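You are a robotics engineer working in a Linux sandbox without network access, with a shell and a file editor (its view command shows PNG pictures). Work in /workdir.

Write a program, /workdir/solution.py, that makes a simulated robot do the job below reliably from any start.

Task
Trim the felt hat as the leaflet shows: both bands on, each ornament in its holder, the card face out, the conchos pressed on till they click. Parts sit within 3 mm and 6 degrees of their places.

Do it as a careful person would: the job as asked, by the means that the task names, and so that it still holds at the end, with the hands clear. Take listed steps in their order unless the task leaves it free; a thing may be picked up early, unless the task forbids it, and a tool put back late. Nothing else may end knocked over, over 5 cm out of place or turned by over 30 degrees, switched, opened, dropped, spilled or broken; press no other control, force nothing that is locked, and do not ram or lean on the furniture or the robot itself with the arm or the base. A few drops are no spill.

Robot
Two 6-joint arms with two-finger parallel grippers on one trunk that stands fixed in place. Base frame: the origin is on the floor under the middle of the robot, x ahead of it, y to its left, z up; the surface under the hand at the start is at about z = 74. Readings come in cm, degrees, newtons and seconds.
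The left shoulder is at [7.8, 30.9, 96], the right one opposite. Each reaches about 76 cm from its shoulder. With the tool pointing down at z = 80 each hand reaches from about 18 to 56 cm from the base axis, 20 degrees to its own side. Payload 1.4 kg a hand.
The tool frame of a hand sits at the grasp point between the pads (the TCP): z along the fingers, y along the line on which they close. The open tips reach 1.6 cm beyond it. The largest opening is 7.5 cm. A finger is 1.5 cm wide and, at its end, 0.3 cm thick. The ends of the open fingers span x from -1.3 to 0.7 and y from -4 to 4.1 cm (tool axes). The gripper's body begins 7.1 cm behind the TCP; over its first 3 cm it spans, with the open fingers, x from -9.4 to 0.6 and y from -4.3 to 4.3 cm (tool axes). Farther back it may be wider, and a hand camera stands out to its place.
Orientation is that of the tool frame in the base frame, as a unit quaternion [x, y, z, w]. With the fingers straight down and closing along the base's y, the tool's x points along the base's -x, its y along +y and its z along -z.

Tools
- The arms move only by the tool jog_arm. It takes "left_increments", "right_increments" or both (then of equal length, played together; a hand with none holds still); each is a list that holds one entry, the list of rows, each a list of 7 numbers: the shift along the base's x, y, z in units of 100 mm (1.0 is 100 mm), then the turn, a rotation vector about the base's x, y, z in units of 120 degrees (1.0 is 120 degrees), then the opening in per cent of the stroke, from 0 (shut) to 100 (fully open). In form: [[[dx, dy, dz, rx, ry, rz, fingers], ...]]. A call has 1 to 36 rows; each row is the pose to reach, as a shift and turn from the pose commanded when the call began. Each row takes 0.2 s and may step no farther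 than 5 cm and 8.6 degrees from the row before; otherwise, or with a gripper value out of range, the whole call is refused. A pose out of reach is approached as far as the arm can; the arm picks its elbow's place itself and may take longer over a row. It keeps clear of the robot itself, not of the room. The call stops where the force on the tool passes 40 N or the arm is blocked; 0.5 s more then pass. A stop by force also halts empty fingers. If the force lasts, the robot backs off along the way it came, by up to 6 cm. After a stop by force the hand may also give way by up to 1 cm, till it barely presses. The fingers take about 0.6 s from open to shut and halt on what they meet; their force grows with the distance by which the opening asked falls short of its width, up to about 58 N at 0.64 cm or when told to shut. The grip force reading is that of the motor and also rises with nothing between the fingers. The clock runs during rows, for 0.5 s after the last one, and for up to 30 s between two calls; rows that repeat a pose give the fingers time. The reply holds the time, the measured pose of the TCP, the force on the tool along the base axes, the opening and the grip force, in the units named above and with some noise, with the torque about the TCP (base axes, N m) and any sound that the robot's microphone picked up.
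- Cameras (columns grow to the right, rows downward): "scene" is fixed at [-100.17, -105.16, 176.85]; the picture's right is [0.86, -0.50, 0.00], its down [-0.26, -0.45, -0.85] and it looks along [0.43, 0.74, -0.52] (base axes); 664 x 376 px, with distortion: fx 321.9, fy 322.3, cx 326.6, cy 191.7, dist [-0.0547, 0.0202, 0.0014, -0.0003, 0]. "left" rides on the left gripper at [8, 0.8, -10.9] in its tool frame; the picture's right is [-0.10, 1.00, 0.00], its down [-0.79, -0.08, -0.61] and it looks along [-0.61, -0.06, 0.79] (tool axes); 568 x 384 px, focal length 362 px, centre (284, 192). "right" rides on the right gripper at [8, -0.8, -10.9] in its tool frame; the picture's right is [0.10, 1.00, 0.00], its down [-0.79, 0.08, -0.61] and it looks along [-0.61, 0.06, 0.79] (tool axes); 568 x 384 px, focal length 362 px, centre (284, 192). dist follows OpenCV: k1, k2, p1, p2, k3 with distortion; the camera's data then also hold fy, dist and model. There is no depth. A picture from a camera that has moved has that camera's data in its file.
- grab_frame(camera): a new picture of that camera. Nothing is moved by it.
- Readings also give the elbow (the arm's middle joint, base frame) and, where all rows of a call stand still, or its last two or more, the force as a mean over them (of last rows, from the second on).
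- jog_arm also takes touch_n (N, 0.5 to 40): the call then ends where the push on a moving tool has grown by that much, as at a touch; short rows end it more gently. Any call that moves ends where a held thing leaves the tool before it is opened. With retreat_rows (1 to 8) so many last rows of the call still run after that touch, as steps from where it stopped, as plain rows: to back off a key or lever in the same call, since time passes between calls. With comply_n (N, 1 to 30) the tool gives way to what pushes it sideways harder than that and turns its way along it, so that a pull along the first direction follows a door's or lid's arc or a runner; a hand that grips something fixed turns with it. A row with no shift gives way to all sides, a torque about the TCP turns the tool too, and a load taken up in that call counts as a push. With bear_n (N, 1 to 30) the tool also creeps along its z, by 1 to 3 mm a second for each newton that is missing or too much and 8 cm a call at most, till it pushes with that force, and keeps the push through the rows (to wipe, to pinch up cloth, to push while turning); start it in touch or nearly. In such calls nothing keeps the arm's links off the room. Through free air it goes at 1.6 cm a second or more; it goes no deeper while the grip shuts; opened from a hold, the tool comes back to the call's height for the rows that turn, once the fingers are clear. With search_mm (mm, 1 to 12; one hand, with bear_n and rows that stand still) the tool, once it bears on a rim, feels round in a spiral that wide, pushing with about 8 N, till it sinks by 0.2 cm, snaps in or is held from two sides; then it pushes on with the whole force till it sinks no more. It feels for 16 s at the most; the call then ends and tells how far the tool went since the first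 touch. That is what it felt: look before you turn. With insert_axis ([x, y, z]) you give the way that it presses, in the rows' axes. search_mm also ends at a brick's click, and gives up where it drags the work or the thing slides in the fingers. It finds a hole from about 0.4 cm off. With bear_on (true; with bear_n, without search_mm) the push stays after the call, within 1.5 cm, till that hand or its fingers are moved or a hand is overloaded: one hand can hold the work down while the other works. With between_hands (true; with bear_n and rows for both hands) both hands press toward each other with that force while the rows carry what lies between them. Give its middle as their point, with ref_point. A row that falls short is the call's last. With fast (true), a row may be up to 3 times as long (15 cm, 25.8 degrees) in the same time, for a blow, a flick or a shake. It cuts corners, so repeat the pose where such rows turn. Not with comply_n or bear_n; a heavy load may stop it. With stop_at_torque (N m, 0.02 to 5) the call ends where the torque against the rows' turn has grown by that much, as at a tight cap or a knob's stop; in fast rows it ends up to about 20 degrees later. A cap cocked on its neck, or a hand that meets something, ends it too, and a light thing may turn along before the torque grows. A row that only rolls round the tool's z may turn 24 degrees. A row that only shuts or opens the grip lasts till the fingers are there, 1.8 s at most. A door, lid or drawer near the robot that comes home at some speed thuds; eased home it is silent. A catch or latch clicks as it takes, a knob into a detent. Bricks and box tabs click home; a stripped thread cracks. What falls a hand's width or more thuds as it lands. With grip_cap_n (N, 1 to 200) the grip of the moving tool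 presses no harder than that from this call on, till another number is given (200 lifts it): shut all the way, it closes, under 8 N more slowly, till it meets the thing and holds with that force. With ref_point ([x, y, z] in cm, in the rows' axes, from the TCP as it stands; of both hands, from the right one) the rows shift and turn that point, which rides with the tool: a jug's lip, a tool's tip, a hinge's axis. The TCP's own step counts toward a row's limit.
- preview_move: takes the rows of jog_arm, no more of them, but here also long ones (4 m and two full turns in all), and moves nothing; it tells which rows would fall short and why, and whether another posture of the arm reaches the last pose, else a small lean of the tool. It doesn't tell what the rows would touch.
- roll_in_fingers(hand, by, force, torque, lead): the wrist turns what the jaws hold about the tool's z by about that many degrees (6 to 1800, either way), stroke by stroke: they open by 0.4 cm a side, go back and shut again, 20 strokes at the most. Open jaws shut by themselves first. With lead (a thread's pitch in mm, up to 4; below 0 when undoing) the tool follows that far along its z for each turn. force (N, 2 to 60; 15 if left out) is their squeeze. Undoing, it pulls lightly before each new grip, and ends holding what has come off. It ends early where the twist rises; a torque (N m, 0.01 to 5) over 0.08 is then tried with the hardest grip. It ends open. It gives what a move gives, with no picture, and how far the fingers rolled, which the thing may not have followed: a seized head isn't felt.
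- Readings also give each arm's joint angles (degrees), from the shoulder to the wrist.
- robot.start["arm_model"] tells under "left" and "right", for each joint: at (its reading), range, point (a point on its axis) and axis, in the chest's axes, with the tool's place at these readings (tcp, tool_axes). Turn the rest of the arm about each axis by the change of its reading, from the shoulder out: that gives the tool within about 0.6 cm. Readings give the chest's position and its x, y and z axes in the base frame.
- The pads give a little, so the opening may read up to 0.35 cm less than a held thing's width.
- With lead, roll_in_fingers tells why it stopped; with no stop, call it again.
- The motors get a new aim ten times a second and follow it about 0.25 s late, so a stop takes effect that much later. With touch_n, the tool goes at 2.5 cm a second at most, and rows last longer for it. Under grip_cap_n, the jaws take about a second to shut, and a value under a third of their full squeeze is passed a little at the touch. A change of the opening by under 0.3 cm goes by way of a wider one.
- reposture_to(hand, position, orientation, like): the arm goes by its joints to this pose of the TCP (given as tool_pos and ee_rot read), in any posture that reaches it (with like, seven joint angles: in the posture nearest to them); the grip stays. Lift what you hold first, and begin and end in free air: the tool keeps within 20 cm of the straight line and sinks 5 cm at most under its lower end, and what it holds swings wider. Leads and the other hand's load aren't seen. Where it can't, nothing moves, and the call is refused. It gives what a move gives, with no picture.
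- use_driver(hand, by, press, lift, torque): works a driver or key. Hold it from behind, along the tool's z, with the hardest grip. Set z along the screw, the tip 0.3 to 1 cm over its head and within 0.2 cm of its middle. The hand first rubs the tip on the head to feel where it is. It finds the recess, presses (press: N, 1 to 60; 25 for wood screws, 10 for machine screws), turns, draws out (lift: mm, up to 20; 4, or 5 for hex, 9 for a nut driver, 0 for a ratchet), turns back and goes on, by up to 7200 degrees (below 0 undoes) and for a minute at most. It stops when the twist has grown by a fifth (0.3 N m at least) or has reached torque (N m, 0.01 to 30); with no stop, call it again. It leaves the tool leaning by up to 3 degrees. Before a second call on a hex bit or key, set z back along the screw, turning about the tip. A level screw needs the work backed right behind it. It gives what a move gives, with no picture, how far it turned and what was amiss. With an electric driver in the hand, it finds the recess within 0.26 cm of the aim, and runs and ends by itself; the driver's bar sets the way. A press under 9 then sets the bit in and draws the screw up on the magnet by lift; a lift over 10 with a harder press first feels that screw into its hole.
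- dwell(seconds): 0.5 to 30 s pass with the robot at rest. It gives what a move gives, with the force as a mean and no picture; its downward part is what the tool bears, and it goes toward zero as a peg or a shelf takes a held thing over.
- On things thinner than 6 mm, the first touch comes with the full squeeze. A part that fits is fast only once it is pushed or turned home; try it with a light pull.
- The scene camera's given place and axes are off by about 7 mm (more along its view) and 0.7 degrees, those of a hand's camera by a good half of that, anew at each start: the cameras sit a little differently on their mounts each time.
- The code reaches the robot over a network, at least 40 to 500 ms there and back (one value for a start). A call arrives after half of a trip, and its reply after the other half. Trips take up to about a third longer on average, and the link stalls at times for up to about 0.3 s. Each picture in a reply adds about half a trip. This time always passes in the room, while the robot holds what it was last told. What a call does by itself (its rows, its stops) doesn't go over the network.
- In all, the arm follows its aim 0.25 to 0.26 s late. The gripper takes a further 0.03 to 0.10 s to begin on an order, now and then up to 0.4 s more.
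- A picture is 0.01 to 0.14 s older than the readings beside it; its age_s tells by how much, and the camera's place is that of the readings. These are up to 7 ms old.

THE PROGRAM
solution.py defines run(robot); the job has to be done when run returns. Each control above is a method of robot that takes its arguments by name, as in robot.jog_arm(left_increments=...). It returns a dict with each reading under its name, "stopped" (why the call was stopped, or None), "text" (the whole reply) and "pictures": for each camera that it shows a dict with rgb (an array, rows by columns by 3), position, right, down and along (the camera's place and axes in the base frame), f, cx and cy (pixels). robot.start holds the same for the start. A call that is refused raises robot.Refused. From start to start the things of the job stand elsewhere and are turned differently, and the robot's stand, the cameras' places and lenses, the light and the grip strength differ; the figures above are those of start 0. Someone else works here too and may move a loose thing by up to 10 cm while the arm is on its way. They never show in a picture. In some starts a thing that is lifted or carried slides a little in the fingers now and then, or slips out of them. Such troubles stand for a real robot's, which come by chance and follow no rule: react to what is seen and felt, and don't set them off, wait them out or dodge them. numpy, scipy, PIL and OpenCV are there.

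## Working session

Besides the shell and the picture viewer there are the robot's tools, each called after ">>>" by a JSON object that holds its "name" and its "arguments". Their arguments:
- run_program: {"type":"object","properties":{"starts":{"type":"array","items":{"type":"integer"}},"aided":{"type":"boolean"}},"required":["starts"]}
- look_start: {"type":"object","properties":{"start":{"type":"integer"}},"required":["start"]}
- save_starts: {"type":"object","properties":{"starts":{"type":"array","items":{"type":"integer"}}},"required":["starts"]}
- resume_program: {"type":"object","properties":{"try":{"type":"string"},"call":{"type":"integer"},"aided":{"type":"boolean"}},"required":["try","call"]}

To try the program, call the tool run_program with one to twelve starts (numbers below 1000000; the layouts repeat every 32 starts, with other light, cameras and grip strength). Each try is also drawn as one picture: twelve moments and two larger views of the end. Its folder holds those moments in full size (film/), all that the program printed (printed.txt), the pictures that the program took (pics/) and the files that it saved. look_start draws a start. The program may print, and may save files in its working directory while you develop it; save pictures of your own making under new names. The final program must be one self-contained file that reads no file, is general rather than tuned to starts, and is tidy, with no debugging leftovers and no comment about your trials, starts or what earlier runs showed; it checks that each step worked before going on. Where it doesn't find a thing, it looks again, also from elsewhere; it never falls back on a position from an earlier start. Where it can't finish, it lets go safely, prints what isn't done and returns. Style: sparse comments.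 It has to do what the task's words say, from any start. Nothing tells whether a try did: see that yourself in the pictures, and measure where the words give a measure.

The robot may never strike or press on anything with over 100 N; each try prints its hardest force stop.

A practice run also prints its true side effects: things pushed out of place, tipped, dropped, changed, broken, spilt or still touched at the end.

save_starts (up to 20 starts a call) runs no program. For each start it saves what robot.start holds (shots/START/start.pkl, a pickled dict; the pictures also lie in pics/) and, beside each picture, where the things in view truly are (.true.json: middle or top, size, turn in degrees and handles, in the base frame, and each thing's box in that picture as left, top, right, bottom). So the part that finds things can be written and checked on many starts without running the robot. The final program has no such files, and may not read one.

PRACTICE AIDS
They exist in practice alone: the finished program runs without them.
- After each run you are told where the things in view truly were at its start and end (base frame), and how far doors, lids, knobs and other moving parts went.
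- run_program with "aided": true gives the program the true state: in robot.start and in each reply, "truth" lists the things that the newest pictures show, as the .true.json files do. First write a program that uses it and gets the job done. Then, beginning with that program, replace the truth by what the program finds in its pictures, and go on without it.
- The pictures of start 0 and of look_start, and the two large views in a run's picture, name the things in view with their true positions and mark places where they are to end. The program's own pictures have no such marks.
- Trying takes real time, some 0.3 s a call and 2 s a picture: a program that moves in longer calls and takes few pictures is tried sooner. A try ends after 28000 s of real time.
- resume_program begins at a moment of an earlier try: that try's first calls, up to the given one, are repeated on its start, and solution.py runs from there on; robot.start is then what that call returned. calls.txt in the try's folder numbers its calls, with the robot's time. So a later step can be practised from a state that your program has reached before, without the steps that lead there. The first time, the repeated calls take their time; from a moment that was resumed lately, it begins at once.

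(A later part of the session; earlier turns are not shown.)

```bash
cd /workdir && ls dev dev/src && wc -l dev/src/*.py && cat tmp/x.py && grep -n "turquoise_spots" -A32 dev/src/30_vision.py | head -70
```

```text
dev:
b1.py
ba.py
batch.py
build.sh
c1.py
cal.py
calls.py
dims.py
e1.py
e10.py
e11.py
e2.py
e3.py
e30.py
e31.py
e4.py
e5.py
e6.py
e7.py
e8.py
e9.py
ed.py
em.py
f1.py
f2.py
full.py
g1.py
g2.py
g3.py
h1.py
harness.py
held.py
hist.py
j1.py
j2.py
j3.py
j4.py
j5.py
j6.py
j7.py
j8.py
joints.py
k.py
k1.py
l1.py
lag.py
lag2.py
layouts.py
leaf.py
lib0.py
load.py
m2.py
m3.py
mock.py
ov.py
p1.py
p2.py
p3.py
r1.py
r2.py
r3.py
rim0.py
rim1.py
rim2.py
rim3.py
rim4.py
src
src_025
src_028
src_033
src_ctx5
src_old
stat.py
t1.py
t2.py
t3.py
t4.py
t5.py
t6.py
t7.py
tip.py
tips.py
v1.py
v2.py
v3.py
v4.py
zoom.py

dev/src:
10_geom.py
20_models.py
25_shapes.py
30_vision.py
35_scene.py
37_tip.py
40_motion.py
50_job.py
55_ornament.py
60_concho.py
80_run.py
   124 dev/src/10_geom.py
   189 dev/src/20_models.py
   106 dev/src/25_shapes.py
    92 dev/src/30_vision.py
   282 dev/src/35_scene.py
    71 dev/src/37_tip.py
   319 dev/src/40_motion.py
   400 dev/src/50_job.py
   224 dev/src/55_ornament.py
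   277 dev/src/60_concho.py
    74 dev/src/80_run.py
  2158 total
exec(open('/workdir/dev/load.py').read())
job,S,L=revive('031_start33',31)
def trace(*a): print(*a)
for s in S:
    if s['n']<30: continue
    p=s['pic']; job.scene.adopt(s['sc'].copy()); sc=job.scene; sc.cov=sc.cov.astype(float)
    for c in CONCHOS: sc.forget(c)
    cam=sc.camera(p.hand); print(s['n'],s['file'],p.project(carry(inv(cam),np.array([76.3,16.7,75]))))
    for u,r in p.turquoise_spots():
        ray=carry(cam,np.r_[(u-p.centre)/p.focal,1])-cam[:3,3]; d=(75.3-cam[2,3])/min(ray[2],-.1); P=cam[:3,3]+d*ray
        print('   ',u,round(r,1),P,round(r*d/p.focal,2),sc.clear_line(cam[:3,3],P+UP))
    job.spot_conchos(p)
20:    def turquoise_spots(self):
21-        """Centres and radii of the round turquoise patches."""
22-        red, green, blue = np.moveaxis(np.log(self.rgb + 10), 2, 0)
23-        mask = ((green + blue) / 2 - red > 0.3) & (blue - green < 0.25) & (green - blue < 0.5)
24-        _, _, stats, centres = cv2.connectedComponentsWithStats(mask[:330].astype(np.uint8))
25-        return [(centre, np.sqrt(area / np.pi)) for (_, _, w, h, area), centre in zip(stats[1:], centres[1:])
26-                if area > max(12, 0.5 * w * h) and max(w, h) < 2.2 * min(w, h)]
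27-
28-    def response(self, edges, u, normal, blur):
29-        """How well the blurred picture's slopes at the pixels u agree with these edges."""
30-        if blur not in self.slopes:
31-            smooth = cv2.GaussianBlur(np.log(self.rgb + 10), (0, 0), blur)
32-            self.slopes[blur] = np.stack([cv2.Sobel(smooth, -1, 1, 0), cv2.Sobel(smooth, -1, 0, 1)], 2) * blur / 3.2
33-        side = np.where(np.isnan(edges[:, 6:7]), -6, 6)
34-        ground = self.look_up(self.backdrop, (u[:1] if u.ndim > normal.ndim else u) + side * normal)
35-        slopes = self.look_up(self.slopes[blur], u)
36-        across = slopes[..., 0, :] * normal[..., :1] + slopes[..., 1, :] * normal[..., 1:]
37-        along = slopes[..., 0, :] * normal[..., 1:] - slopes[..., 1, :] * normal[..., :1]
38-        any_contrast = np.isnan(edges[:, 6:12]).all(1)
39-        expected = np.where(any_contrast[:, None], unit(across), contrast(edges, ground, ground))
40-        value = (across * expected).sum(-1) - 0.5 * np.abs((along * expected).sum(-1))
41-        return np.where(any_contrast, 0.3 * np.tanh(value / 0.15), np.clip(value, -0.2, 0.4))
42-
43-    def find_edges(self, edges, u, normal, reach, floor=0):
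44-        """Offset along each normal to the nearest strong edge of the expected colours, and its strength."""
45-        steps = np.arange(-reach - 2, reach + 3.0)
46-        at = (u + steps[:, None, None] * normal).astype(np.float32)
47-        profile = cv2.remap(self.rgb, at[..., 0], at[..., 1], cv2.INTER_LINEAR, borderMode=cv2.BORDER_REPLICATE)
48-        profile = np.maximum(profile, floor * profile.max(0))
49-        level = cv2.blur(profile, (1, 7))[2:-2] + 10
50-        rise, expected = profile[2:] - profile[:-2], contrast(edges, profile[:-4], profile[4:])
51-        before, here, after = ((rise[k:len(rise) - 2 + k] / level * expected).sum(2) for k in range(3))
52-        strength = here * (here >= before) * (here >= after) * likeness(edges, profile[:-4], profile[4:])
```

```bash
cd /workdir && cat dev/src/35_scene.py
```

```text
MOUNT = {'left': shift(8.0, 0.79, -10.87) @ turn('z', 95.58) @ turn('x', -37.74),
         'right': shift(8.02, -0.78, -10.96) @ turn('z', 84.44) @ turn('x', -37.77)}
PLAY = np.array([0.15, 0.18, 0.15, 0.25, 0.35, 0.25])
FINGER_TIP = np.array([(0.8, 0.16, 1.2), (0.8, -0.1, 1.2), (-0.4, -0.15, 1), (-3.5, 0, -2.5), (0.8, 0.62, -1.5)])
FINGER_ROOT = np.array([(0.8, 0.62, -1.5), (0.8, 0, -1.5), (-3.5, 0, -2.5), (-8, 0.3, -7), (0.8, 2.6, -6.3)])
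LYING = (1.0, 1.0, 0.02, 0.05, 0.05, 5)


class Scene:
    """What is known of the arms and the things. A pose is kept in the frame of the hand or thing that bears it."""

    def __init__(self):
        self.value, self.slot, self.cov = {}, {}, np.zeros((0, 0))
        self.bearer, self.joints = {}, {}
        for hand in HANDS:
            self.assume((hand, 'offset'), np.zeros(6), (0.7, 0.7, 1, 1.8, 1.8, 2.4))
            self.assume((hand, 'play'), np.zeros(6), PLAY)
            self.assume((hand, 'stand'), np.eye(4), (9, 9, 9, 0.1, 0.1, 0.1), BASE[hand])
            self.assume((hand, 'mount'), MOUNT[hand], (0.22, 0.25, 0.45, 0.25, 0.25, 0.25))

    def copy(self):
        other = Scene.__new__(Scene)
        other.__dict__ = {key: value.copy() for key, value in self.__dict__.items()}
        return other

    def adopt(self, other):
        self.__dict__ = other.__dict__

    def assume(self, key, value, spread, pivot=(0, 0, 0)):
        if key not in self.slot:
            self.slot[key] = slice(len(self.cov), len(self.cov) + 6)
            self.cov = np.pad(self.cov, (0, 6))
        self.value[key] = value
        self.cov[self.slot[key]] = self.cov[:, self.slot[key]] = 0
        self.doubt(key, spread, pivot)

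    def doubt(self, key, spread, pivot=(0, 0, 0)):
        root = np.eye(6)
        root[:3, 3:] = np.radians(np.cross(pivot, np.eye(3))).T
        self.cov[self.slot[key], self.slot[key]] += (root * np.square(spread)) @ root.T

    def put(self, name, pose, spread=LYING, bearer=None, pivot=(0, 0, 0)):
        self.assume(name, pose, spread, pivot)
        self.bearer[name] = bearer

    def hand_over(self, name, bearer, spread):
        """Give a thing to another bearer without losing what is known of its place."""
        keys = self.chain(name) + self.chain(bearer)
        pose = inv(self[bearer]) @ self[name]
        A = self.sensitivity(keys, lambda: inv(self[name]) @ self[bearer])
        slot = self.slot[name]
        self.cov[slot] = A @ self.cov
        self.cov[:, slot] = self.cov @ A.T
        self.value[name], self.bearer[name] = pose, bearer
        self.doubt(name, spread)

    def forget(self, name):
        self.bearer.pop(name, None)

    def __contains__(self, name):
        return name in self.bearer

    def __getitem__(self, name):
        if name in HANDS:
            return self.links(name, self.joints[name])[-1]
        return self[self.bearer[name]] @ self.value[name] if name else np.eye(4)

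    def chain(self, name):
        if name in HANDS:
            return [(name, 'stand'), (name, 'offset'), (name, 'play')]
        return [name] + self.chain(self.bearer[name]) if name in self else []

    def error(self, hand):
        return self.value[hand, 'offset'] + self.value[hand, 'play']

    def links(self, hand, q):
        """Where the arm's links truly are at these joint readings."""
        return self.value[hand, 'stand'] @ links(hand, q + self.error(hand))

    def camera(self, hand):
        return self[hand] @ self.value[hand, 'mount']

    def advance(self, hand, q):
        """The part of the joints' error that depends on posture fades as the arm moves."""
        keep = np.exp(-np.abs(q - self.joints.get(hand, q)).max() / 25 - 0.03)
        play = self.slot[hand, 'play']
        self.joints[hand] = q
        self.value[hand, 'play'] = keep * self.value[hand, 'play']
        self.cov[play] *= keep
        self.cov[:, play] *= keep
        self.doubt((hand, 'play'), PLAY * np.sqrt(1 - keep ** 2))

    def trust_start(self, hand):
        """In the posture in which an arm starts, its fingertips are where they are read; only their direction is off."""
        A = self.sensitivity(self.chain(hand), lambda: inv(self[hand]))[:3]
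        self.cov -= self.cov @ A.T @ np.linalg.solve(A @ self.cov @ A.T + 0.2 ** 2 * np.eye(3), A @ self.cov)

    def step(self, key, d):
        value = self.value[key]
        self.value[key] = value @ screw(d) if value.ndim == 2 else value + d

    def distance(self, P, skip=(), within=4, held=False):
        """Signed distance to the room and the things, with or without those in the hands; true only up to within."""
        d = np.minimum(P[..., 2] - TABLE, robot_solid(P))
        for name, bearer in self.bearer.items():
            if (held or bearer not in HANDS) and name not in skip:
                kind, Q = KINDS[name], carry(inv(self[name]), P)
                near = ((Q - kind.middle) ** 2).sum(-1) < (kind.extent + within) ** 2
                if near.any():
                    d[near] = np.minimum(d[near], kind.solid(Q[near]))
        return d

    def clear_line(self, eye, target, skip=(), margin=0.1):
        return self.distance(target + unit(eye - target) * np.geomspace(0.6, 14, 24)[:, None], skip).min() > margin

    def eye(self, name, hand):
        return self.value[hand, 'mount'] if name == 'fingers' else inv(self[name]) @ self.camera(hand)

    def sensitivity(self, keys, view):
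        """How the state moves a thing, in its own frame, relative to the pose that view() gives in that frame."""
        before, A = view(), np.zeros((6, len(self.cov)))
        for key in set(keys):
            value = self.value[key]
            for k in range(6):
                self.step(key, np.eye(6)[k] * 1e-4)
                T = before @ inv(view())
                A[:, self.slot[key].start + k] = 1e4 * np.r_[T[:3, 3], np.degrees([T[2, 1], T[0, 2], T[1, 0]])]
                self.value[key] = value
        return A

    def seen_motion(self, name, hand):
        return self.sensitivity(self.chain(name) + self.chain(hand) + [(hand, 'mount')], lambda: self.eye(name, hand))

    def free_pixels(self, picture):
        if picture.free is None:
            mask = np.ones(picture.size[::-1], np.uint8)
            mask[300:] = mask[:2] = mask[:, :2] = mask[:, -2:] = 0
            for side, part in itertools.product((1, -1), (FINGER_TIP, FINGER_ROOT)):
                Q = carry(inv(self.value[picture.hand, 'mount']), (part + (0, picture.opening / 2, 0)) * (1, side, 1))
                cv2.fillConvexPoly(mask, cv2.convexHull(picture.project(Q).astype(np.int32)), 0)
            picture.free = cv2.erode(mask, np.ones((7, 7), np.uint8)) > 0
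        return picture.free

    def in_view(self, name, picture, eye):
        if name == 'fingers':
            return finger_edges(picture.opening)
        edges = KINDS[name].edges
        ray = unit(eye[:3, 3] - edges[:, :3])
        seen = picture.look_up(self.free_pixels(picture), picture.project(carry(inv(eye), edges[:, :3])))
        seen &= faces(edges, ray) & (np.abs((ray * edges[:, 3:6]).sum(1)) < 0.985)
        edges, ray = edges[seen], ray[seen]
        P = edges[:, :3] + edges[:, 18:19] * unit(np.cross(edges[:, 3:6], ray))
        P = P[:, None] + ray[:, None] * np.geomspace(0.35, 16, 22)[:, None]
        others = self.distance(carry(self.camera(picture.hand) @ inv(eye), P), [name], 0, True)
        return edges[np.minimum(others, KINDS[name].solid(P)).min(1, initial=1) > -0.08]

    def track(self, name, picture):
        """Fit a thing to a picture. Returns how many of its edge points were found, and how many should show."""
        hand = picture.hand
        self.advance(hand, picture.q)
        start = self.eye(name, hand)
        edges = self.in_view(name, picture, start)
        if len(edges) < 8:
            return 0, 0
        A = self.seen_motion(name, hand)
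        S = A @ self.cov @ A.T + 1e-8 * np.eye(6)
        u, normal, J = sight(edges, start, picture)
        blur = np.sqrt(np.einsum('mij,jk,mik->m', J, S, J).mean())
        move, reach = np.zeros(6), (6, 4, 3) if name == 'hat' else (3, 2, 2)
        if blur > 2:
            draws = np.random.default_rng(0).standard_normal((1200, 6))
            root, best, some = np.linalg.cholesky(S), np.zeros(6), slice(0, None, len(edges) // 90 + 1)
            for scale, smooth in ((1.2, 3), (0.4, 2), (0.15, 1.2)):
                z = np.r_[[best], best + draws * scale]
                score = picture.response(edges[some], u[some] + np.einsum('mij,kj->kmi', J[some], z @ root.T), normal[some], smooth).sum(1)
                best = z[(score - 0.1 * (z * z).sum(1)).argmax()]
            move, reach = root @ best, (6, 4, *reach[-3 + (name == 'hat'):])
            edges = self.in_view(name, picture, inv(screw(move)) @ start)
            if len(edges) < 8:
                return 0, 0
        prior, trust, slop = np.linalg.inv(S), edges[:, 19] / (1 + edges[:, 19].sum() / 60), edges[:, 19] ** -0.5
        for pixels in reach:
            u, normal, J = sight(edges, inv(screw(move)) @ start, picture)
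            miss, strength = picture.find_edges(edges, u, normal, pixels, 0.65 * (name == 'hat'))
            J = (J * normal[..., None]).sum(1)
            d = np.zeros(6)
            for _ in range(3):
                weight = trust * (strength > 0.08) / (1 + ((miss - J @ d) / np.maximum(pixels / 4, 0.7 * slop)) ** 2)
                information = J.T @ (J * weight[:, None])
                d = np.linalg.solve(information + prior, J.T @ (weight * miss) - prior @ move)
            move = gap(screw(move) @ screw(d), np.eye(4))
        found = int(((strength > 0.08) & (np.abs(miss - J @ d) < 0.9 * slop)).sum())
        if found >= max(12 if blur > 2 else 6, 0.45 * len(edges)) and move @ prior @ move < 30:
            self.absorb(name, hand, inv(screw(move)) @ start, information)
            return found, len(edges)
        return 0, len(edges)

    def absorb(self, name, hand, eye, information):
        for _ in range(2):
            A = self.seen_motion(name, hand)
            gain = self.cov @ A.T
            S = A @ gain + 1e-8 * np.eye(6)
            d = gain @ np.linalg.solve(S, gap(self.eye(name, hand) @ inv(eye), np.eye(4)))
            for key, slot in self.slot.items():
                self.step(key, d[slot])
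        self.cov = self.cov - gain @ np.linalg.solve(np.eye(6) + information @ S, information) @ gain.T
        self.cov = (self.cov + self.cov.T) / 2

    def watch(self, picture):
        """Fit every thing that a picture shows and no hand holds. If one does not fit, another is tried first."""
        self.advance(picture.hand, picture.q)
        worth = {name: self.in_view(name, picture, self.eye(name, picture.hand))[:, 19].sum()
                 for name, bearer in self.bearer.items() if bearer not in HANDS}
        names, trials = sorted(filter(worth.get, worth), key=lambda name: -worth[name]), []
        for k in range(max(1, min(3, len(names)))):
            trial = self.copy()
            counts = {name: trial.track(name, picture) for name in names[k:k + 1] + names[:k] + names[k + 1:]}
            counts.update({name: trial.track(name, picture) for name, (found, expected) in counts.items() if expected and not found})
            trials.append((sum(found for found, _ in counts.values()), counts, trial))
            if all(found or expected < 12 for found, expected in counts.values()):
                break
        _, counts, trial = max(trials, key=lambda trial: trial[0])
        self.adopt(trial)
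        return {name: counts.get(name, (0, 0)) for name in self.bearer}

    def stud_marks(self, picture):
        """For each turn of the hat by whole degrees: how clearly a picture shows spots at all three studs."""
        self.advance(picture.hand, picture.q)
        eye, P = self.eye('hat', picture.hand), np.stack([*np.meshgrid(*[np.arange(-160, 161) / 10] * 2), np.full((321, 321), 0.55)], 2)
        u = picture.project(carry(inv(eye), P))
        plan = picture.look_up(picture.rgb, u).astype(np.uint8)
        odd = np.linalg.norm(np.log((plan + 20.0) / (cv2.medianBlur(plan, 23) + 20.0)), axis=2)
        odd[~picture.look_up(self.free_pixels(picture), u)] = 0
        spots = cv2.dilate(cv2.GaussianBlur(odd, (0, 0), 3.5) - 1.5 * cv2.GaussianBlur(odd, (0, 0), 9), np.ones((7, 7)))
        studs = np.array([carry(turn('z', yaw), np.c_[STUDS, [0.55] * 3]) for yaw in range(360)])
        x, y = np.moveaxis(np.rint(10 * studs[..., :2] + 160).astype(int), 2, 0)
        hidden = hat_solid(studs[:, :, None] + unit(eye[:3, 3] - studs)[:, :, None] * np.arange(2, 16)[:, None]).min(2) < 0
        return cv2.blur(np.where(hidden, 0, spots[y, x]).min(1)[:, None], (1, 3)).ravel()

    def guesses(self, name, picture, centre, radius, yaws):
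        """The poses on a grid that fit a picture best."""
        self.advance(picture.hand, picture.q)
        camera, free = self.camera(picture.hand), self.free_pixels(picture)
        edges = KINDS[name].edges
        edges = edges[np.random.default_rng(0).permutation(len(edges))[:90]]
        steps = np.arange(-radius, radius + 0.1, 0.9)
        places = np.array([(x, y, 0) for x in steps for y in steps]) + centre
        scores = []
        for yaw in yaws:
            R = turn('z', yaw)
            P = carry(R, edges[:, :3]) + places[:, None]
            T, ray = carry(R, edges[:, 3:6]), unit(camera[:3, 3] - P)
            Q = carry(inv(camera), P + edges[:, 18:19] * unit(np.cross(T, ray)))
            u = picture.project(Q)
            tangent = unit(picture.project(Q + 0.01 * T @ camera[:3, :3]) - u)
            seen = picture.look_up(free, u) & faces(edges, ray @ R[:3, :3])
            scores.append((picture.response(edges, u, tangent[..., ::-1] * (-1, 1), 3) * seen).sum(1))
        scores, best = np.array(scores), []
        for _ in range(4):
            k, m = np.unravel_index(scores.argmax(), scores.shape)
            best.append((scores[k, m], flat(*places[m], yaws[k])))
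            scores[np.ix_(np.abs(wrap(np.array(yaws) - yaws[k])) < 20, np.linalg.norm(places - places[m], axis=1) < 3)] = -9
        return best

    def locate(self, name, pictures, centre, radius, yaws, spread=LYING):
        """Search the pictures for a thing that lies at the height of centre: first for its place, then for its turn."""
        def fit(pose, k, count=None):
            trial = self.copy()
            trial.put(name, pose, spread)
            found, expected = np.sum([trial.track(name, picture) for picture in (pictures[k:] + pictures[:k])[:count]], 0)
            return 1.5 * found - 0.5 * expected, trial

        guesses = sorted(((score, pose, k) for k, picture in enumerate(pictures)
                          for score, pose in self.guesses(name, picture, centre, radius, yaws)), key=lambda guess: -guess[0])
        fits = [fit(pose, k) for _, pose, k in guesses[:8]]
        _, pose, k = guesses[np.argmax([max(merit, KINDS[name].enough) for merit, _ in fits])]
        turned = sorted((flat(*pose[:3, 3], yaw) for yaw in yaws), key=lambda T: -fit(T, k, 1)[0])
        merit, trial = max(fits + [fit(T, k) for T in turned[:3]], key=lambda fit: fit[0])
        if merit > KINDS[name].enough:
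            self.adopt(trial)
        return merit > KINDS[name].enough
```

```bash
cd /workdir && cat dev/src/60_concho.py
```

```text
    # ------------------------------------------------------------ the conchos

    def concho_rests(self, eye, ray):
        """The poses in which a concho could rest with its stone on this ray: flat, or leaning on a board's rim."""
        def stone(z):
            return eye + ray * (TABLE + z - eye[2]) / ray[2]

        boards = [self.scene[board] for board in ('feather board', 'pick board')]
        rests = [shift(*stone(1.0)[:2], TABLE)]
        for board in boards:
            local = carry(inv(board), stone(1.35))[:2]
            outside = np.abs(local) - (12.5, 15)
            if outside.max() < 0.6:
                rests = [shift(*stone(1.86)[:2], TABLE + 0.86)]
            if -0.3 < outside.max() < 2.2:
                away = heading(board) + np.degrees(np.arctan2(*(np.sign(local) * (outside == outside.max()))[::-1]))
                rests.append(flat(*stone(1.4), away) @ turn('y', 25) @ shift(z=-1))
        return rests

    def concho_sightings(self, picture):
        """The poses in which a picture may show a concho that is not known yet."""
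        scene = self.scene
        scene.advance(picture.hand, picture.q)
        camera = scene.camera(picture.hand)
        for u, radius in picture.turquoise_spots():
            ray = carry(camera, np.r_[(u - picture.centre) / picture.focal, 1]) - camera[:3, 3]
            depth = (TABLE + 1.3 - camera[2, 3]) / min(ray[2], -0.1)
            point = camera[:3, 3] + depth * ray
            if 0.3 < radius * depth / picture.focal < 0.75 and scene.clear_line(camera[:3, 3], point + UP):
                yield from (pose for pose in self.concho_rests(camera[:3, 3], ray)
                            if all(np.linalg.norm((scene[name] - pose)[:2, 3]) > 2.2 for name in CONCHOS if name in scene))

    def spot_conchos(self, picture):
        scene = self.scene
        for pose in self.concho_sightings(picture):
            for name in [name for name in CONCHOS if name not in scene][:1]:
                trial = scene.copy()
                trial.put(name, pose, (0.25, 0.25, 0.1, 1, 4, 0.01) if tilt_of(pose) > 5 else (0.25, 0.25, 0.03, 0.2, 0.2, 0.01))
                found = trial.track(name, picture)[0]
                trace('spot', pose[:3, 3], tilt_of(pose), found)
                if found >= KINDS[name].enough:
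                    scene.adopt(trial)

    def find_concho(self, name):
        """Look over the table till all conchos are known. The one that is wanted has to be among them."""
        for hand, *view in SWEEP:
            if all(other in self.scene for other in CONCHOS):
                break
            self.spot_conchos(self.glance(self.use(hand), *view))
        if name not in self.scene:
            raise Failed('a concho is not to be found')

    def inspect_concho(self, name, again=True):
        """Look at a concho from close by and from two sides, and settle how it rests. It may have been shifted."""
        scene, pictures, trials = self.scene, [], []
        point = carry(scene[name], UP)
        arm = self.use('left' if point[1] > 0 else 'right')
        for side in (35, -35):
            if arm.view(point, arm.bearing(point) + side * np.array([1, 0.5, 1.7, 0, 2.3, 3]), 32, 19, [name]) is not None:
                pictures.append(arm.picture)
        scene.forget(name)
        if not pictures:
            return self.find_concho(name)
        for picture in pictures:
            for pose in self.concho_sightings(picture):
                if np.linalg.norm(pose[:2, 3] - point[:2]) < 14:
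                    trial = scene.copy()
                    trial.put(name, pose, (0.25, 0.25, 0.12, 1.5, 5, 0.01) if tilt_of(pose) > 5 else (0.25, 0.25, 0.03, 0.2, 0.2, 0.01))
                    trials.append((sum(trial.track(name, other)[0] for other in [picture] + [p for p in pictures if p is not picture]), trial))
        found, trial = max(trials, key=lambda trial: trial[0], default=(0, None))
        trace('inspect', name, [(count, round(tilt_of(trial[name]))) for count, trial in trials], trial and trial[name][:3, 3], tc(point))
        if found < KINDS[name].enough:
            raise Failed('a concho is not where it was')
        scene.adopt(trial)
        if again and np.linalg.norm(scene[name][:2, 3] - point[:2]) > 3:
            self.inspect_concho(name, False)

    def rim_grasp(self, arm, name, place, pitch, opening):
        """The best grasp with this pitch round a concho at a place: (cost, grasp) or None."""
        grasps = [tip_grasp((0, 0, 0.2), yaw, pitch) for yaw in range(0, 360, 15)]
        options = [(abs(pitch) / 25, [place @ shift(z=z) @ grasp for z in (0, 4.2)], opening, grasp) for grasp in grasps]
        return self.rank(arm, options, [name], 0.55)

    def plan_carry(self, arm, name, start, end, steepest=20):
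        """The cheapest way (cost, grasp at the start) to carry a concho between two places, or None."""
        plans = []
        for pitch in (0, 10, -10, 20, -20, 30, -30, 38):
            if abs(pitch) > steepest or (plans and abs(pitch) / 12.5 > min(plan[0] for plan in plans)):
                break
            taking = self.rim_grasp(arm, name, start, pitch, 3.9)
            leaving = taking and self.rim_grasp(arm, name, end, pitch, 3.3)
            if leaving:
                plans.append((taking[0] + leaving[0], taking[1]))
        return min(plans, key=lambda plan: plan[0], default=None)

    def relay_places(self, name):
        """Flat free places, those that suit both arms first."""
        P = np.array([(x, y, z) for x in range(26, 56, 2) for y in range(-20, 28, 2) for z in (TABLE, TABLE + 0.86)])
        rings = np.r_[oval(1.8, 1.8, -0.1, 8)[0], oval(3, 3, 1.6, 12)[0], oval(2.6, 2.6, 0.6, 12)[0]]
        d = self.scene.distance(P[:, None] + rings, [name])
        P = P[(d[:, :8] < 0).all(1) & (d[:, 8:] > 0.5).all(1)]
        far = np.max([np.linalg.norm((P - BASE[hand])[:, :2], axis=1) for hand in HANDS], 0)
        cost = np.maximum(far, 44) - 1.5 * np.minimum(self.scene.distance(P + 8 * UP, [name], 7), 7)
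        return [shift(*p) for p in P[np.argsort(cost)][:60:3]]

    def lift_concho(self, arm, name, grasp):
        off = self.take(arm, name, grasp, 2.2 * UP, 4.2, 2.3)
        self.scene.put(name, screw(off * (1, 0, 1, 0, 1, 0)) @ inv(grasp), (0.1, 0.1, 0.1, 1.5, 1.5, 0.01), arm.hand)
        arm.withdraw(3 * UP)
        arm.look()
        self.refit(arm)

    def held_plan(self, arm, name, place):
        """The best turn in which a held concho can be brought to a place: (cost, yaw) or None."""
        options = [(0, [place @ flat(0, 0, z, yaw) @ inv(self.scene.value[name]) for z in (0, 3.2)], 3.3, yaw) for yaw in range(0, 360, 10)]
        return self.rank(arm, options, [name], 0.55)

    def plan_fetch(self, name, start, dearest):
        """A way (cost, grasp, hand) to take up a concho from this place and set it down near the hat, or None."""
        for hand in sorted(HANDS, key=lambda hand: np.linalg.norm(start[:3, 3] - BASE[hand])):
            arm = self.arms[hand]
            if (lift := self.plan_carry(arm, name, start, start, 40)) and lift[0] < 2 * dearest:
                plans = [plan for place in self.relay_places(name)[:12:3] if (plan := self.plan_carry(arm, name, start, place, 40))]
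                if plans:
                    return *min(plans, key=lambda plan: plan[0]), hand

    def push_ways(self, name):
        """Straight ways over the free table, each with how far it ends from a place where a concho can be grasped."""
        start, ways = self.scene[name][:3, 3] * (1, 1, 0) + TABLE * UP, []
        for length, angle in itertools.product((3.5, 5.5, 8, 11, 14), np.radians(range(0, 360, 15))):
            way = length * np.array([np.cos(angle), np.sin(angle), 0])
            if self.scene.distance(np.linspace(start + 2 * unit(way), start + way, 10)[:, None] + oval(1.5, 1.5, 0.7, 10)[0], [name]).min() > 0.3:
                ways.append(way)
        ends = (start + way for way in ways)
        near = (end for end in ends if end[0] > 20.5 and min(np.linalg.norm((end - base)[:2]) for base in BASE.values()) < 61)
        good = list(itertools.islice((end for end in near if self.plan_fetch(name, shift(*end), 4)), 8))
        return [(min(np.linalg.norm(start + way - end) for end in good), way) for way in ways if good]

    def push_concho(self, name):
        """Push a concho that no hand can grasp along the table, with the flat of the shut fingers. They may rise as they go."""
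        scene, plans = self.scene, []

        def stroke(way, side, pitch, leans, count):
            """Tool poses from just behind the concho to the way's end, with the concho's place as their origin."""
            for part in np.linspace(0, 1, count):
                lean = np.interp(part, (0, 1), leans)
                R = turn('z', np.degrees(np.arctan2(way[1], way[0]))) @ turn('y', lean) @ aim((0, 0, 0), side, pitch)
                behind = 1.45 + 0.5 * np.tan(np.radians(max(lean, 0))) + 0.7 * (1 - part)
                yield shift(*part * way - behind * unit(way) + 0.25 * UP) @ R @ shift(-0.05, 0, -1.42)

        def there(T, height=0):
            return shift(*scene[name][:2, 3], TABLE + height) @ T

        ways = [(left, way) for left, way in self.push_ways(name) if left < 5]
        for hand, arm in self.arms.items():
            options = []
            for (left, way), side, pitch, lean in itertools.product(ways, (90, -90), (0, 15, -15, 28, -28), (-25, 0, 15, 26, 35, 42, 48, 54, 59)):
                if slack(arm.joints_for(there(next(stroke(way, side, pitch, (lean, lean), 1))))) > 2:
                    for leans in ((lean, lean), (lean, 0.75 * lean), (lean, 0.45 * lean)):
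                        poses = list(stroke(way, side, pitch, leans, 3))
                        cost = left + np.linalg.norm(way) / 8 + abs(lean) / 40 + abs(pitch) / 15
                        options.append((cost, [there(poses[0], 2), *map(there, poses)], 0, (way, side, pitch, leans)))
            if plan := self.rank(arm, options, [name], 0.6):
                plans.append((*plan, hand))
        if not plans:
            raise Hopeless('a concho is out of reach')
        cost, plan, hand = min(plans, key=lambda plan: plan[0])
        trace('plan drag', name, hand, [cost], plan[0], plan[3][0], plan[1:])
        arm, poses = self.use(hand), list(stroke(*plan, 8))
        arm.travel(there(poses[0], 2), 0)
        for height in (2, 1.2, 0):
            arm.settle(there(poses[0], height), TIPS, 0.15, 3)
            seen = arm.look()
            trace('over', name, seen, scene[name][:3, 3], carry(arm.tool, 1.42 * UP), tc(scene[name][:3, 3]))
            if seen[name][1] > 15 and not seen[name][0] and height == 2:
                raise Moved(name)
        path = [arm.joints_for(there(T)) for T in poses]
        arm.follow(list(itertools.takewhile(lambda q: slack(q) > 0, path)), 0.2)
        scene.put(name, shift(*scene[name][:2, 3] + plan[0][:2], TABLE))
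        arm.withdraw(3 * UP - 0.5 * unit(plan[0]))
        self.inspect_concho(name)

    def take_concho(self, name, stud):
        """Take up a concho: with the right hand if that can carry it straight to its stud."""
        scene = self.scene
        if name not in scene:
            self.find_concho(name)
        self.inspect_concho(name)
        for _ in range(5):
            direct = tilt_of(scene[name]) < 5 and self.plan_carry(self.arms['right'], name, scene[name], stud)
            plan = (*direct, 'right') if direct and direct[0] < 4 else self.plan_fetch(name, scene[name], 8)
            if plan:
                trace('fetch', name, plan[0], plan[2], tilt_of(plan[1] @ DOWN))
                return self.lift_concho(self.use(plan[2]), name, plan[1])
            self.push_concho(name)
        raise Failed('a concho is out of reach')

    def relay(self, arm, name, stud):
        """Set the held concho down where the right hand can take it to its stud."""
        scene, plans = self.scene, []
        for place in self.relay_places(name):
            first = self.held_plan(arm, name, place)
            second = first and self.plan_carry(self.arms['right'], name, place, stud)
            if second:
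                plans.append((first[0] + second[0], place, first[1]))
            if len(plans) > 3 or (plans and plans[-1][0] < 1):
                break
        if not plans:
            raise Failed('there is no place to set a concho down')
        cost, place, yaw = min(plans, key=lambda plan: plan[0])
        trace('relay', name, cost, arm.hand, place[:3, 3])
        arm.travel(place @ flat(0, 0, 2.5, yaw) @ inv(scene.value[name]))
        arm.look()
        self.refit(arm)
        arm.slide(place @ flat(0, 0, -0.1, yaw) @ inv(scene.value[name]), pace=0.3, free=False)
        arm.set_fingers(3.4)
        scene.put(name, shift(*scene[name][:2, 3], place[2, 3]), (0.3, 0.3, 0.03, 0.2, 0.2, 0.01))
        arm.withdraw(4 * UP)
        if not arm.look()[name][0]:
            self.inspect_concho(name)

    def press_concho(self, arm, name, stud):
        scene = self.scene
        plan = self.held_plan(arm, name, scene['hat'] @ stud)
        if not plan:
            raise Failed('the stud is out of reach')

        def goal(z, aside=(0, 0)):
            return scene['hat'] @ stud @ flat(*aside, z, plan[1]) @ inv(scene.value[name]), scene.value[name][:3, 3]

        def astray(aside):
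            x, y, z = (inv(scene['hat'] @ stud) @ scene[name])[:3, 3]
            return z > 0.3 and np.hypot(x - aside[0], y - aside[1]) > 0.16

        arm.travel(goal(3.2)[0])
        self.recheck(arm)
        self.refit(arm)
        arm.settle(*goal(1.8), 0.15, 3)
        self.recheck(arm)
        self.refit(arm)
        arm.heard = ''
        for aside in [(0, 0)] * 4 + [(0.15, 0), (-0.15, 0), (0, 0.15), (0, -0.15)]:
            arm.settle(*goal(1, aside), 0.1, 3)
            self.recheck(arm)
            self.refit(arm)
            arm.settle(*goal(0.8, aside), 0.06, 4)
            for z in np.arange(0.15, -3, -0.5):
                arm.nudge(*goal(z, aside), free=False)
                trace('press', z, carry(inv(scene['hat'] @ stud), scene[name][:3, 3]), arm.reply[arm.hand + '_wrist_force'], arm.heard, tc(scene[name][:3, 3], 'hat'))
                if arm.heard or astray(aside) or arm.reply[arm.hand + '_wrist_force'][2] > 20:
                    break
            if 'snap' in arm.heard or 'click' in arm.heard:
                break
            arm.nudge(*goal(1, aside), free=False)
        else:
            raise Failed('a concho does not click on')
        arm.nudge(*goal(0), free=False)
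        arm.set_fingers(3.3)
        scene.put(name, stud @ turn('z', plan[1]), (0.05, 0.05, 0.05, 0.5, 0.5, 0.01), 'hat')
        arm.withdraw(4 * UP)
        arm.look()
        trace('check', name, arm.seen, tc(scene[name][:3, 3], 'hat'))

    def fit_concho(self, name):
        """A concho that is held steeply, or that would not click, is first set down and taken anew."""
        scene, right = self.scene, self.arms['right']
        stud, stale = shift(*STUDS[CONCHOS.index(name)], 0.6), self.holder(name)
        if not stale:
            self.take_concho(name, scene['hat'] @ stud)
        if stale or not right.load or tilt_of(inv(scene.value[name]) @ DOWN) > 24 or not self.held_plan(right, name, scene['hat'] @ stud):
            self.relay(self.use(self.holder(name).hand), name, scene['hat'] @ stud)
            plan = self.plan_carry(self.use('right'), name, scene[name], scene['hat'] @ stud)
            if not plan:
                raise Failed('a concho is out of reach')
            self.lift_concho(right, name, plan[1])
        self.press_concho(right, name, stud)
```

```bash
cd /workdir && export OMP_NUM_THREADS=1 && timeout 200 python3 tmp/x.py 2>&1 | tail -40
```

```text
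31 040_left [113.13 340.18]
33 043_left [255.88 259.58]
    [268.07 178.04] 2.9 [59.68 20.73 75.3 ] 0.37 True
    [293.45 237.85] 2.5 [71.44 23.   75.3 ] 0.37 True
spot [59.94 20.7  74.  ] 0.0 20
spot [71.8  22.98 74.  ] 0.0 28
35 045_left [642.8  194.39]
37 048_left [-220.1   -11.81]
39 050_left [170.62 227.18]
    [158.09 151.57] 2.7 [59.61 20.83 75.3 ] 0.34 True
    [201.25 206.81] 2.3 [71.27 23.17 75.3 ] 0.34 True
spot [59.88 20.68 74.  ] 0.0 0
spot [59.11 20.93 74.49] 25.000000000000004 26
spot [71.64 23.04 74.  ] 0.0 27
41 053_left [386.24 250.15]
    [408.38 163.5 ] 3.2 [59.69 20.76 75.3 ] 0.39 True
spot [59.95 20.83 74.  ] 0.0 18
43 055_left [702.71 -13.8 ]
    [489.78  15.78] 4.0 [59.45 20.56 75.3 ] 0.34 True
spot [59.59 20.44 74.  ] 0.0 17
45 058_left [-128.63    5.78]
47 060_left [ 974.5  -218.43]
50 064_right [-171.49  191.88]
```

```bash
cd /workdir && export OMP_NUM_THREADS=1 && cat > tmp/y.py <<'E'
import cv2,numpy as np
im=cv2.imread('runs/031_start33/pics/043_left.png')
rgb=im[...,::-1].astype(np.float32)
red, green, blue = np.moveaxis(np.log(rgb + 10), 2, 0)
mask = ((green + blue) / 2 - red > 0.3) & (blue - green < 0.25) & (green - blue < 0.5)
n,_,st,c=cv2.connectedComponentsWithStats(mask[:330].astype(np.uint8))
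for s,cc in zip(st[1:],c[1:]):
    if 220<cc[0]<320 and 150<cc[1]<290: print(s,cc)
cv2.imwrite('tmp/a.png',cv2.resize(im[150:300,200:350],None,fx=5,fy=5,interpolation=cv2.INTER_NEAREST))
E
python3 tmp/y.py
```

```text
[264 176   8   5  29] [268.10344828 178.03448276]
[290 236   7   4  20] [293.3  237.75]
[254 258   6   4  15] [256.33333333 259.46666667]
```

View /workdir/tmp/a.png

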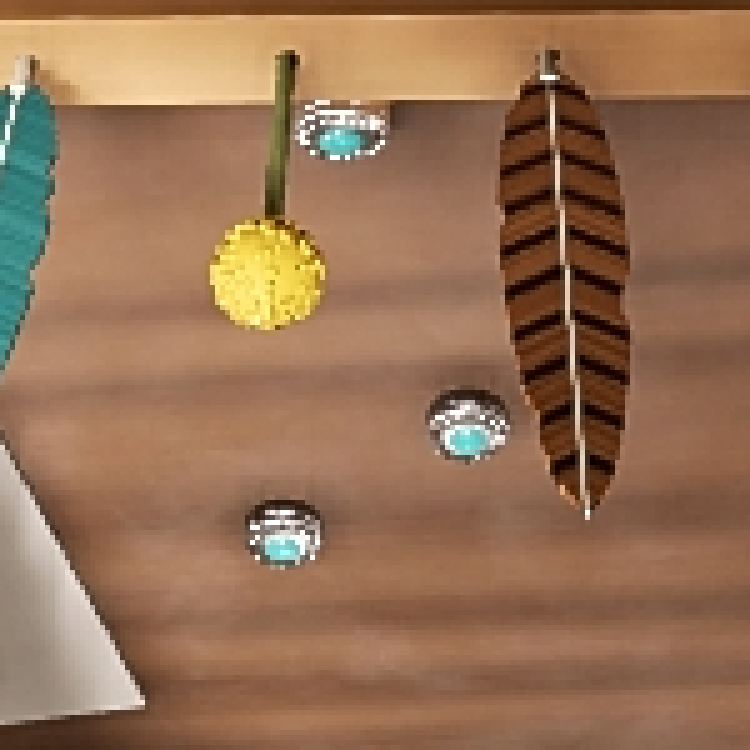

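```bash
cd /workdir && export OMP_NUM_THREADS=1 && sed -i 's/if area > max(12, 0.5 \* w \* h) and max(w, h) < 2.2 \* min(w, h)\]/if area > max(7, 0.5 * w * h) and max(w, h) < 2.4 * min(w, h)]/' dev/src/30_vision.py && sed -i 's/if 0.3 < radius \* depth/if 0.25 < radius * depth/' dev/src/60_concho.py && dev/build.sh full && timeout 200 python3 tmp/x.py 2>&1 | tail -40; sed -n 1,20p dev/src/30_vision.py
```

```text
2244 solution.py
31 040_left [113.13 340.18]
33 043_left [255.88 259.58]
    [268.07 178.04] 2.9 [59.68 20.73 75.3 ] 0.37 True
    [293.45 237.85] 2.5 [71.44 23.   75.3 ] 0.37 True
    [255.92 259.75] 2.0 [75.96 16.77 75.3 ] 0.3 True
spot [59.94 20.7  74.  ] 0.0 20
spot [71.8  22.98 74.  ] 0.0 28
spot [76.35 16.7  74.  ] 0.0 31
35 045_left [642.8  194.39]
37 048_left [-220.1   -11.81]
39 050_left [170.62 227.18]
    [158.09 151.57] 2.7 [59.61 20.83 75.3 ] 0.34 True
    [201.25 206.81] 2.3 [71.27 23.17 75.3 ] 0.34 True
spot [59.88 20.68 74.  ] 0.0 0
spot [59.11 20.93 74.49] 25.000000000000004 26
spot [71.64 23.04 74.  ] 0.0 27
41 053_left [386.24 250.15]
    [408.38 163.5 ] 3.2 [59.69 20.76 75.3 ] 0.39 True
spot [59.95 20.83 74.  ] 0.0 18
43 055_left [702.71 -13.8 ]
    [489.78  15.78] 4.0 [59.45 20.56 75.3 ] 0.34 True
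spot [59.59 20.44 74.  ] 0.0 17
45 058_left [-128.63    5.78]
47 060_left [ 974.5  -218.43]
50 064_right [-171.49  191.88]
    [  1.35 242.02] 3.7 [58.06 20.   75.3 ] 0.49 False

# ---------------------------------------------------------------- vision

class Picture:
    def __init__(self, hand, data, q, opening):
        self.hand, self.q, self.opening = hand, q, opening
        self.focal, self.centre = data['f'], np.array([data['cx'], data['cy']]) - 0.5
        self.rgb = cv2.GaussianBlur(np.asarray(data['rgb'], np.float32), (0, 0), 0.6)
        self.backdrop = cv2.medianBlur(np.ascontiguousarray(data['rgb'], np.uint8), 21)
        self.size = np.array(self.rgb.shape[1::-1])
        self.slopes, self.free = {}, None

    def project(self, Q):
        return Q[..., :2] / np.maximum(Q[..., 2:], 1) * self.focal + self.centre

    def look_up(self, image, u):
        u = np.clip(np.rint(u).astype(int), 0, self.size - 1)
        return image[u[..., 1], u[..., 0]]

    def turquoise_spots(self):
```

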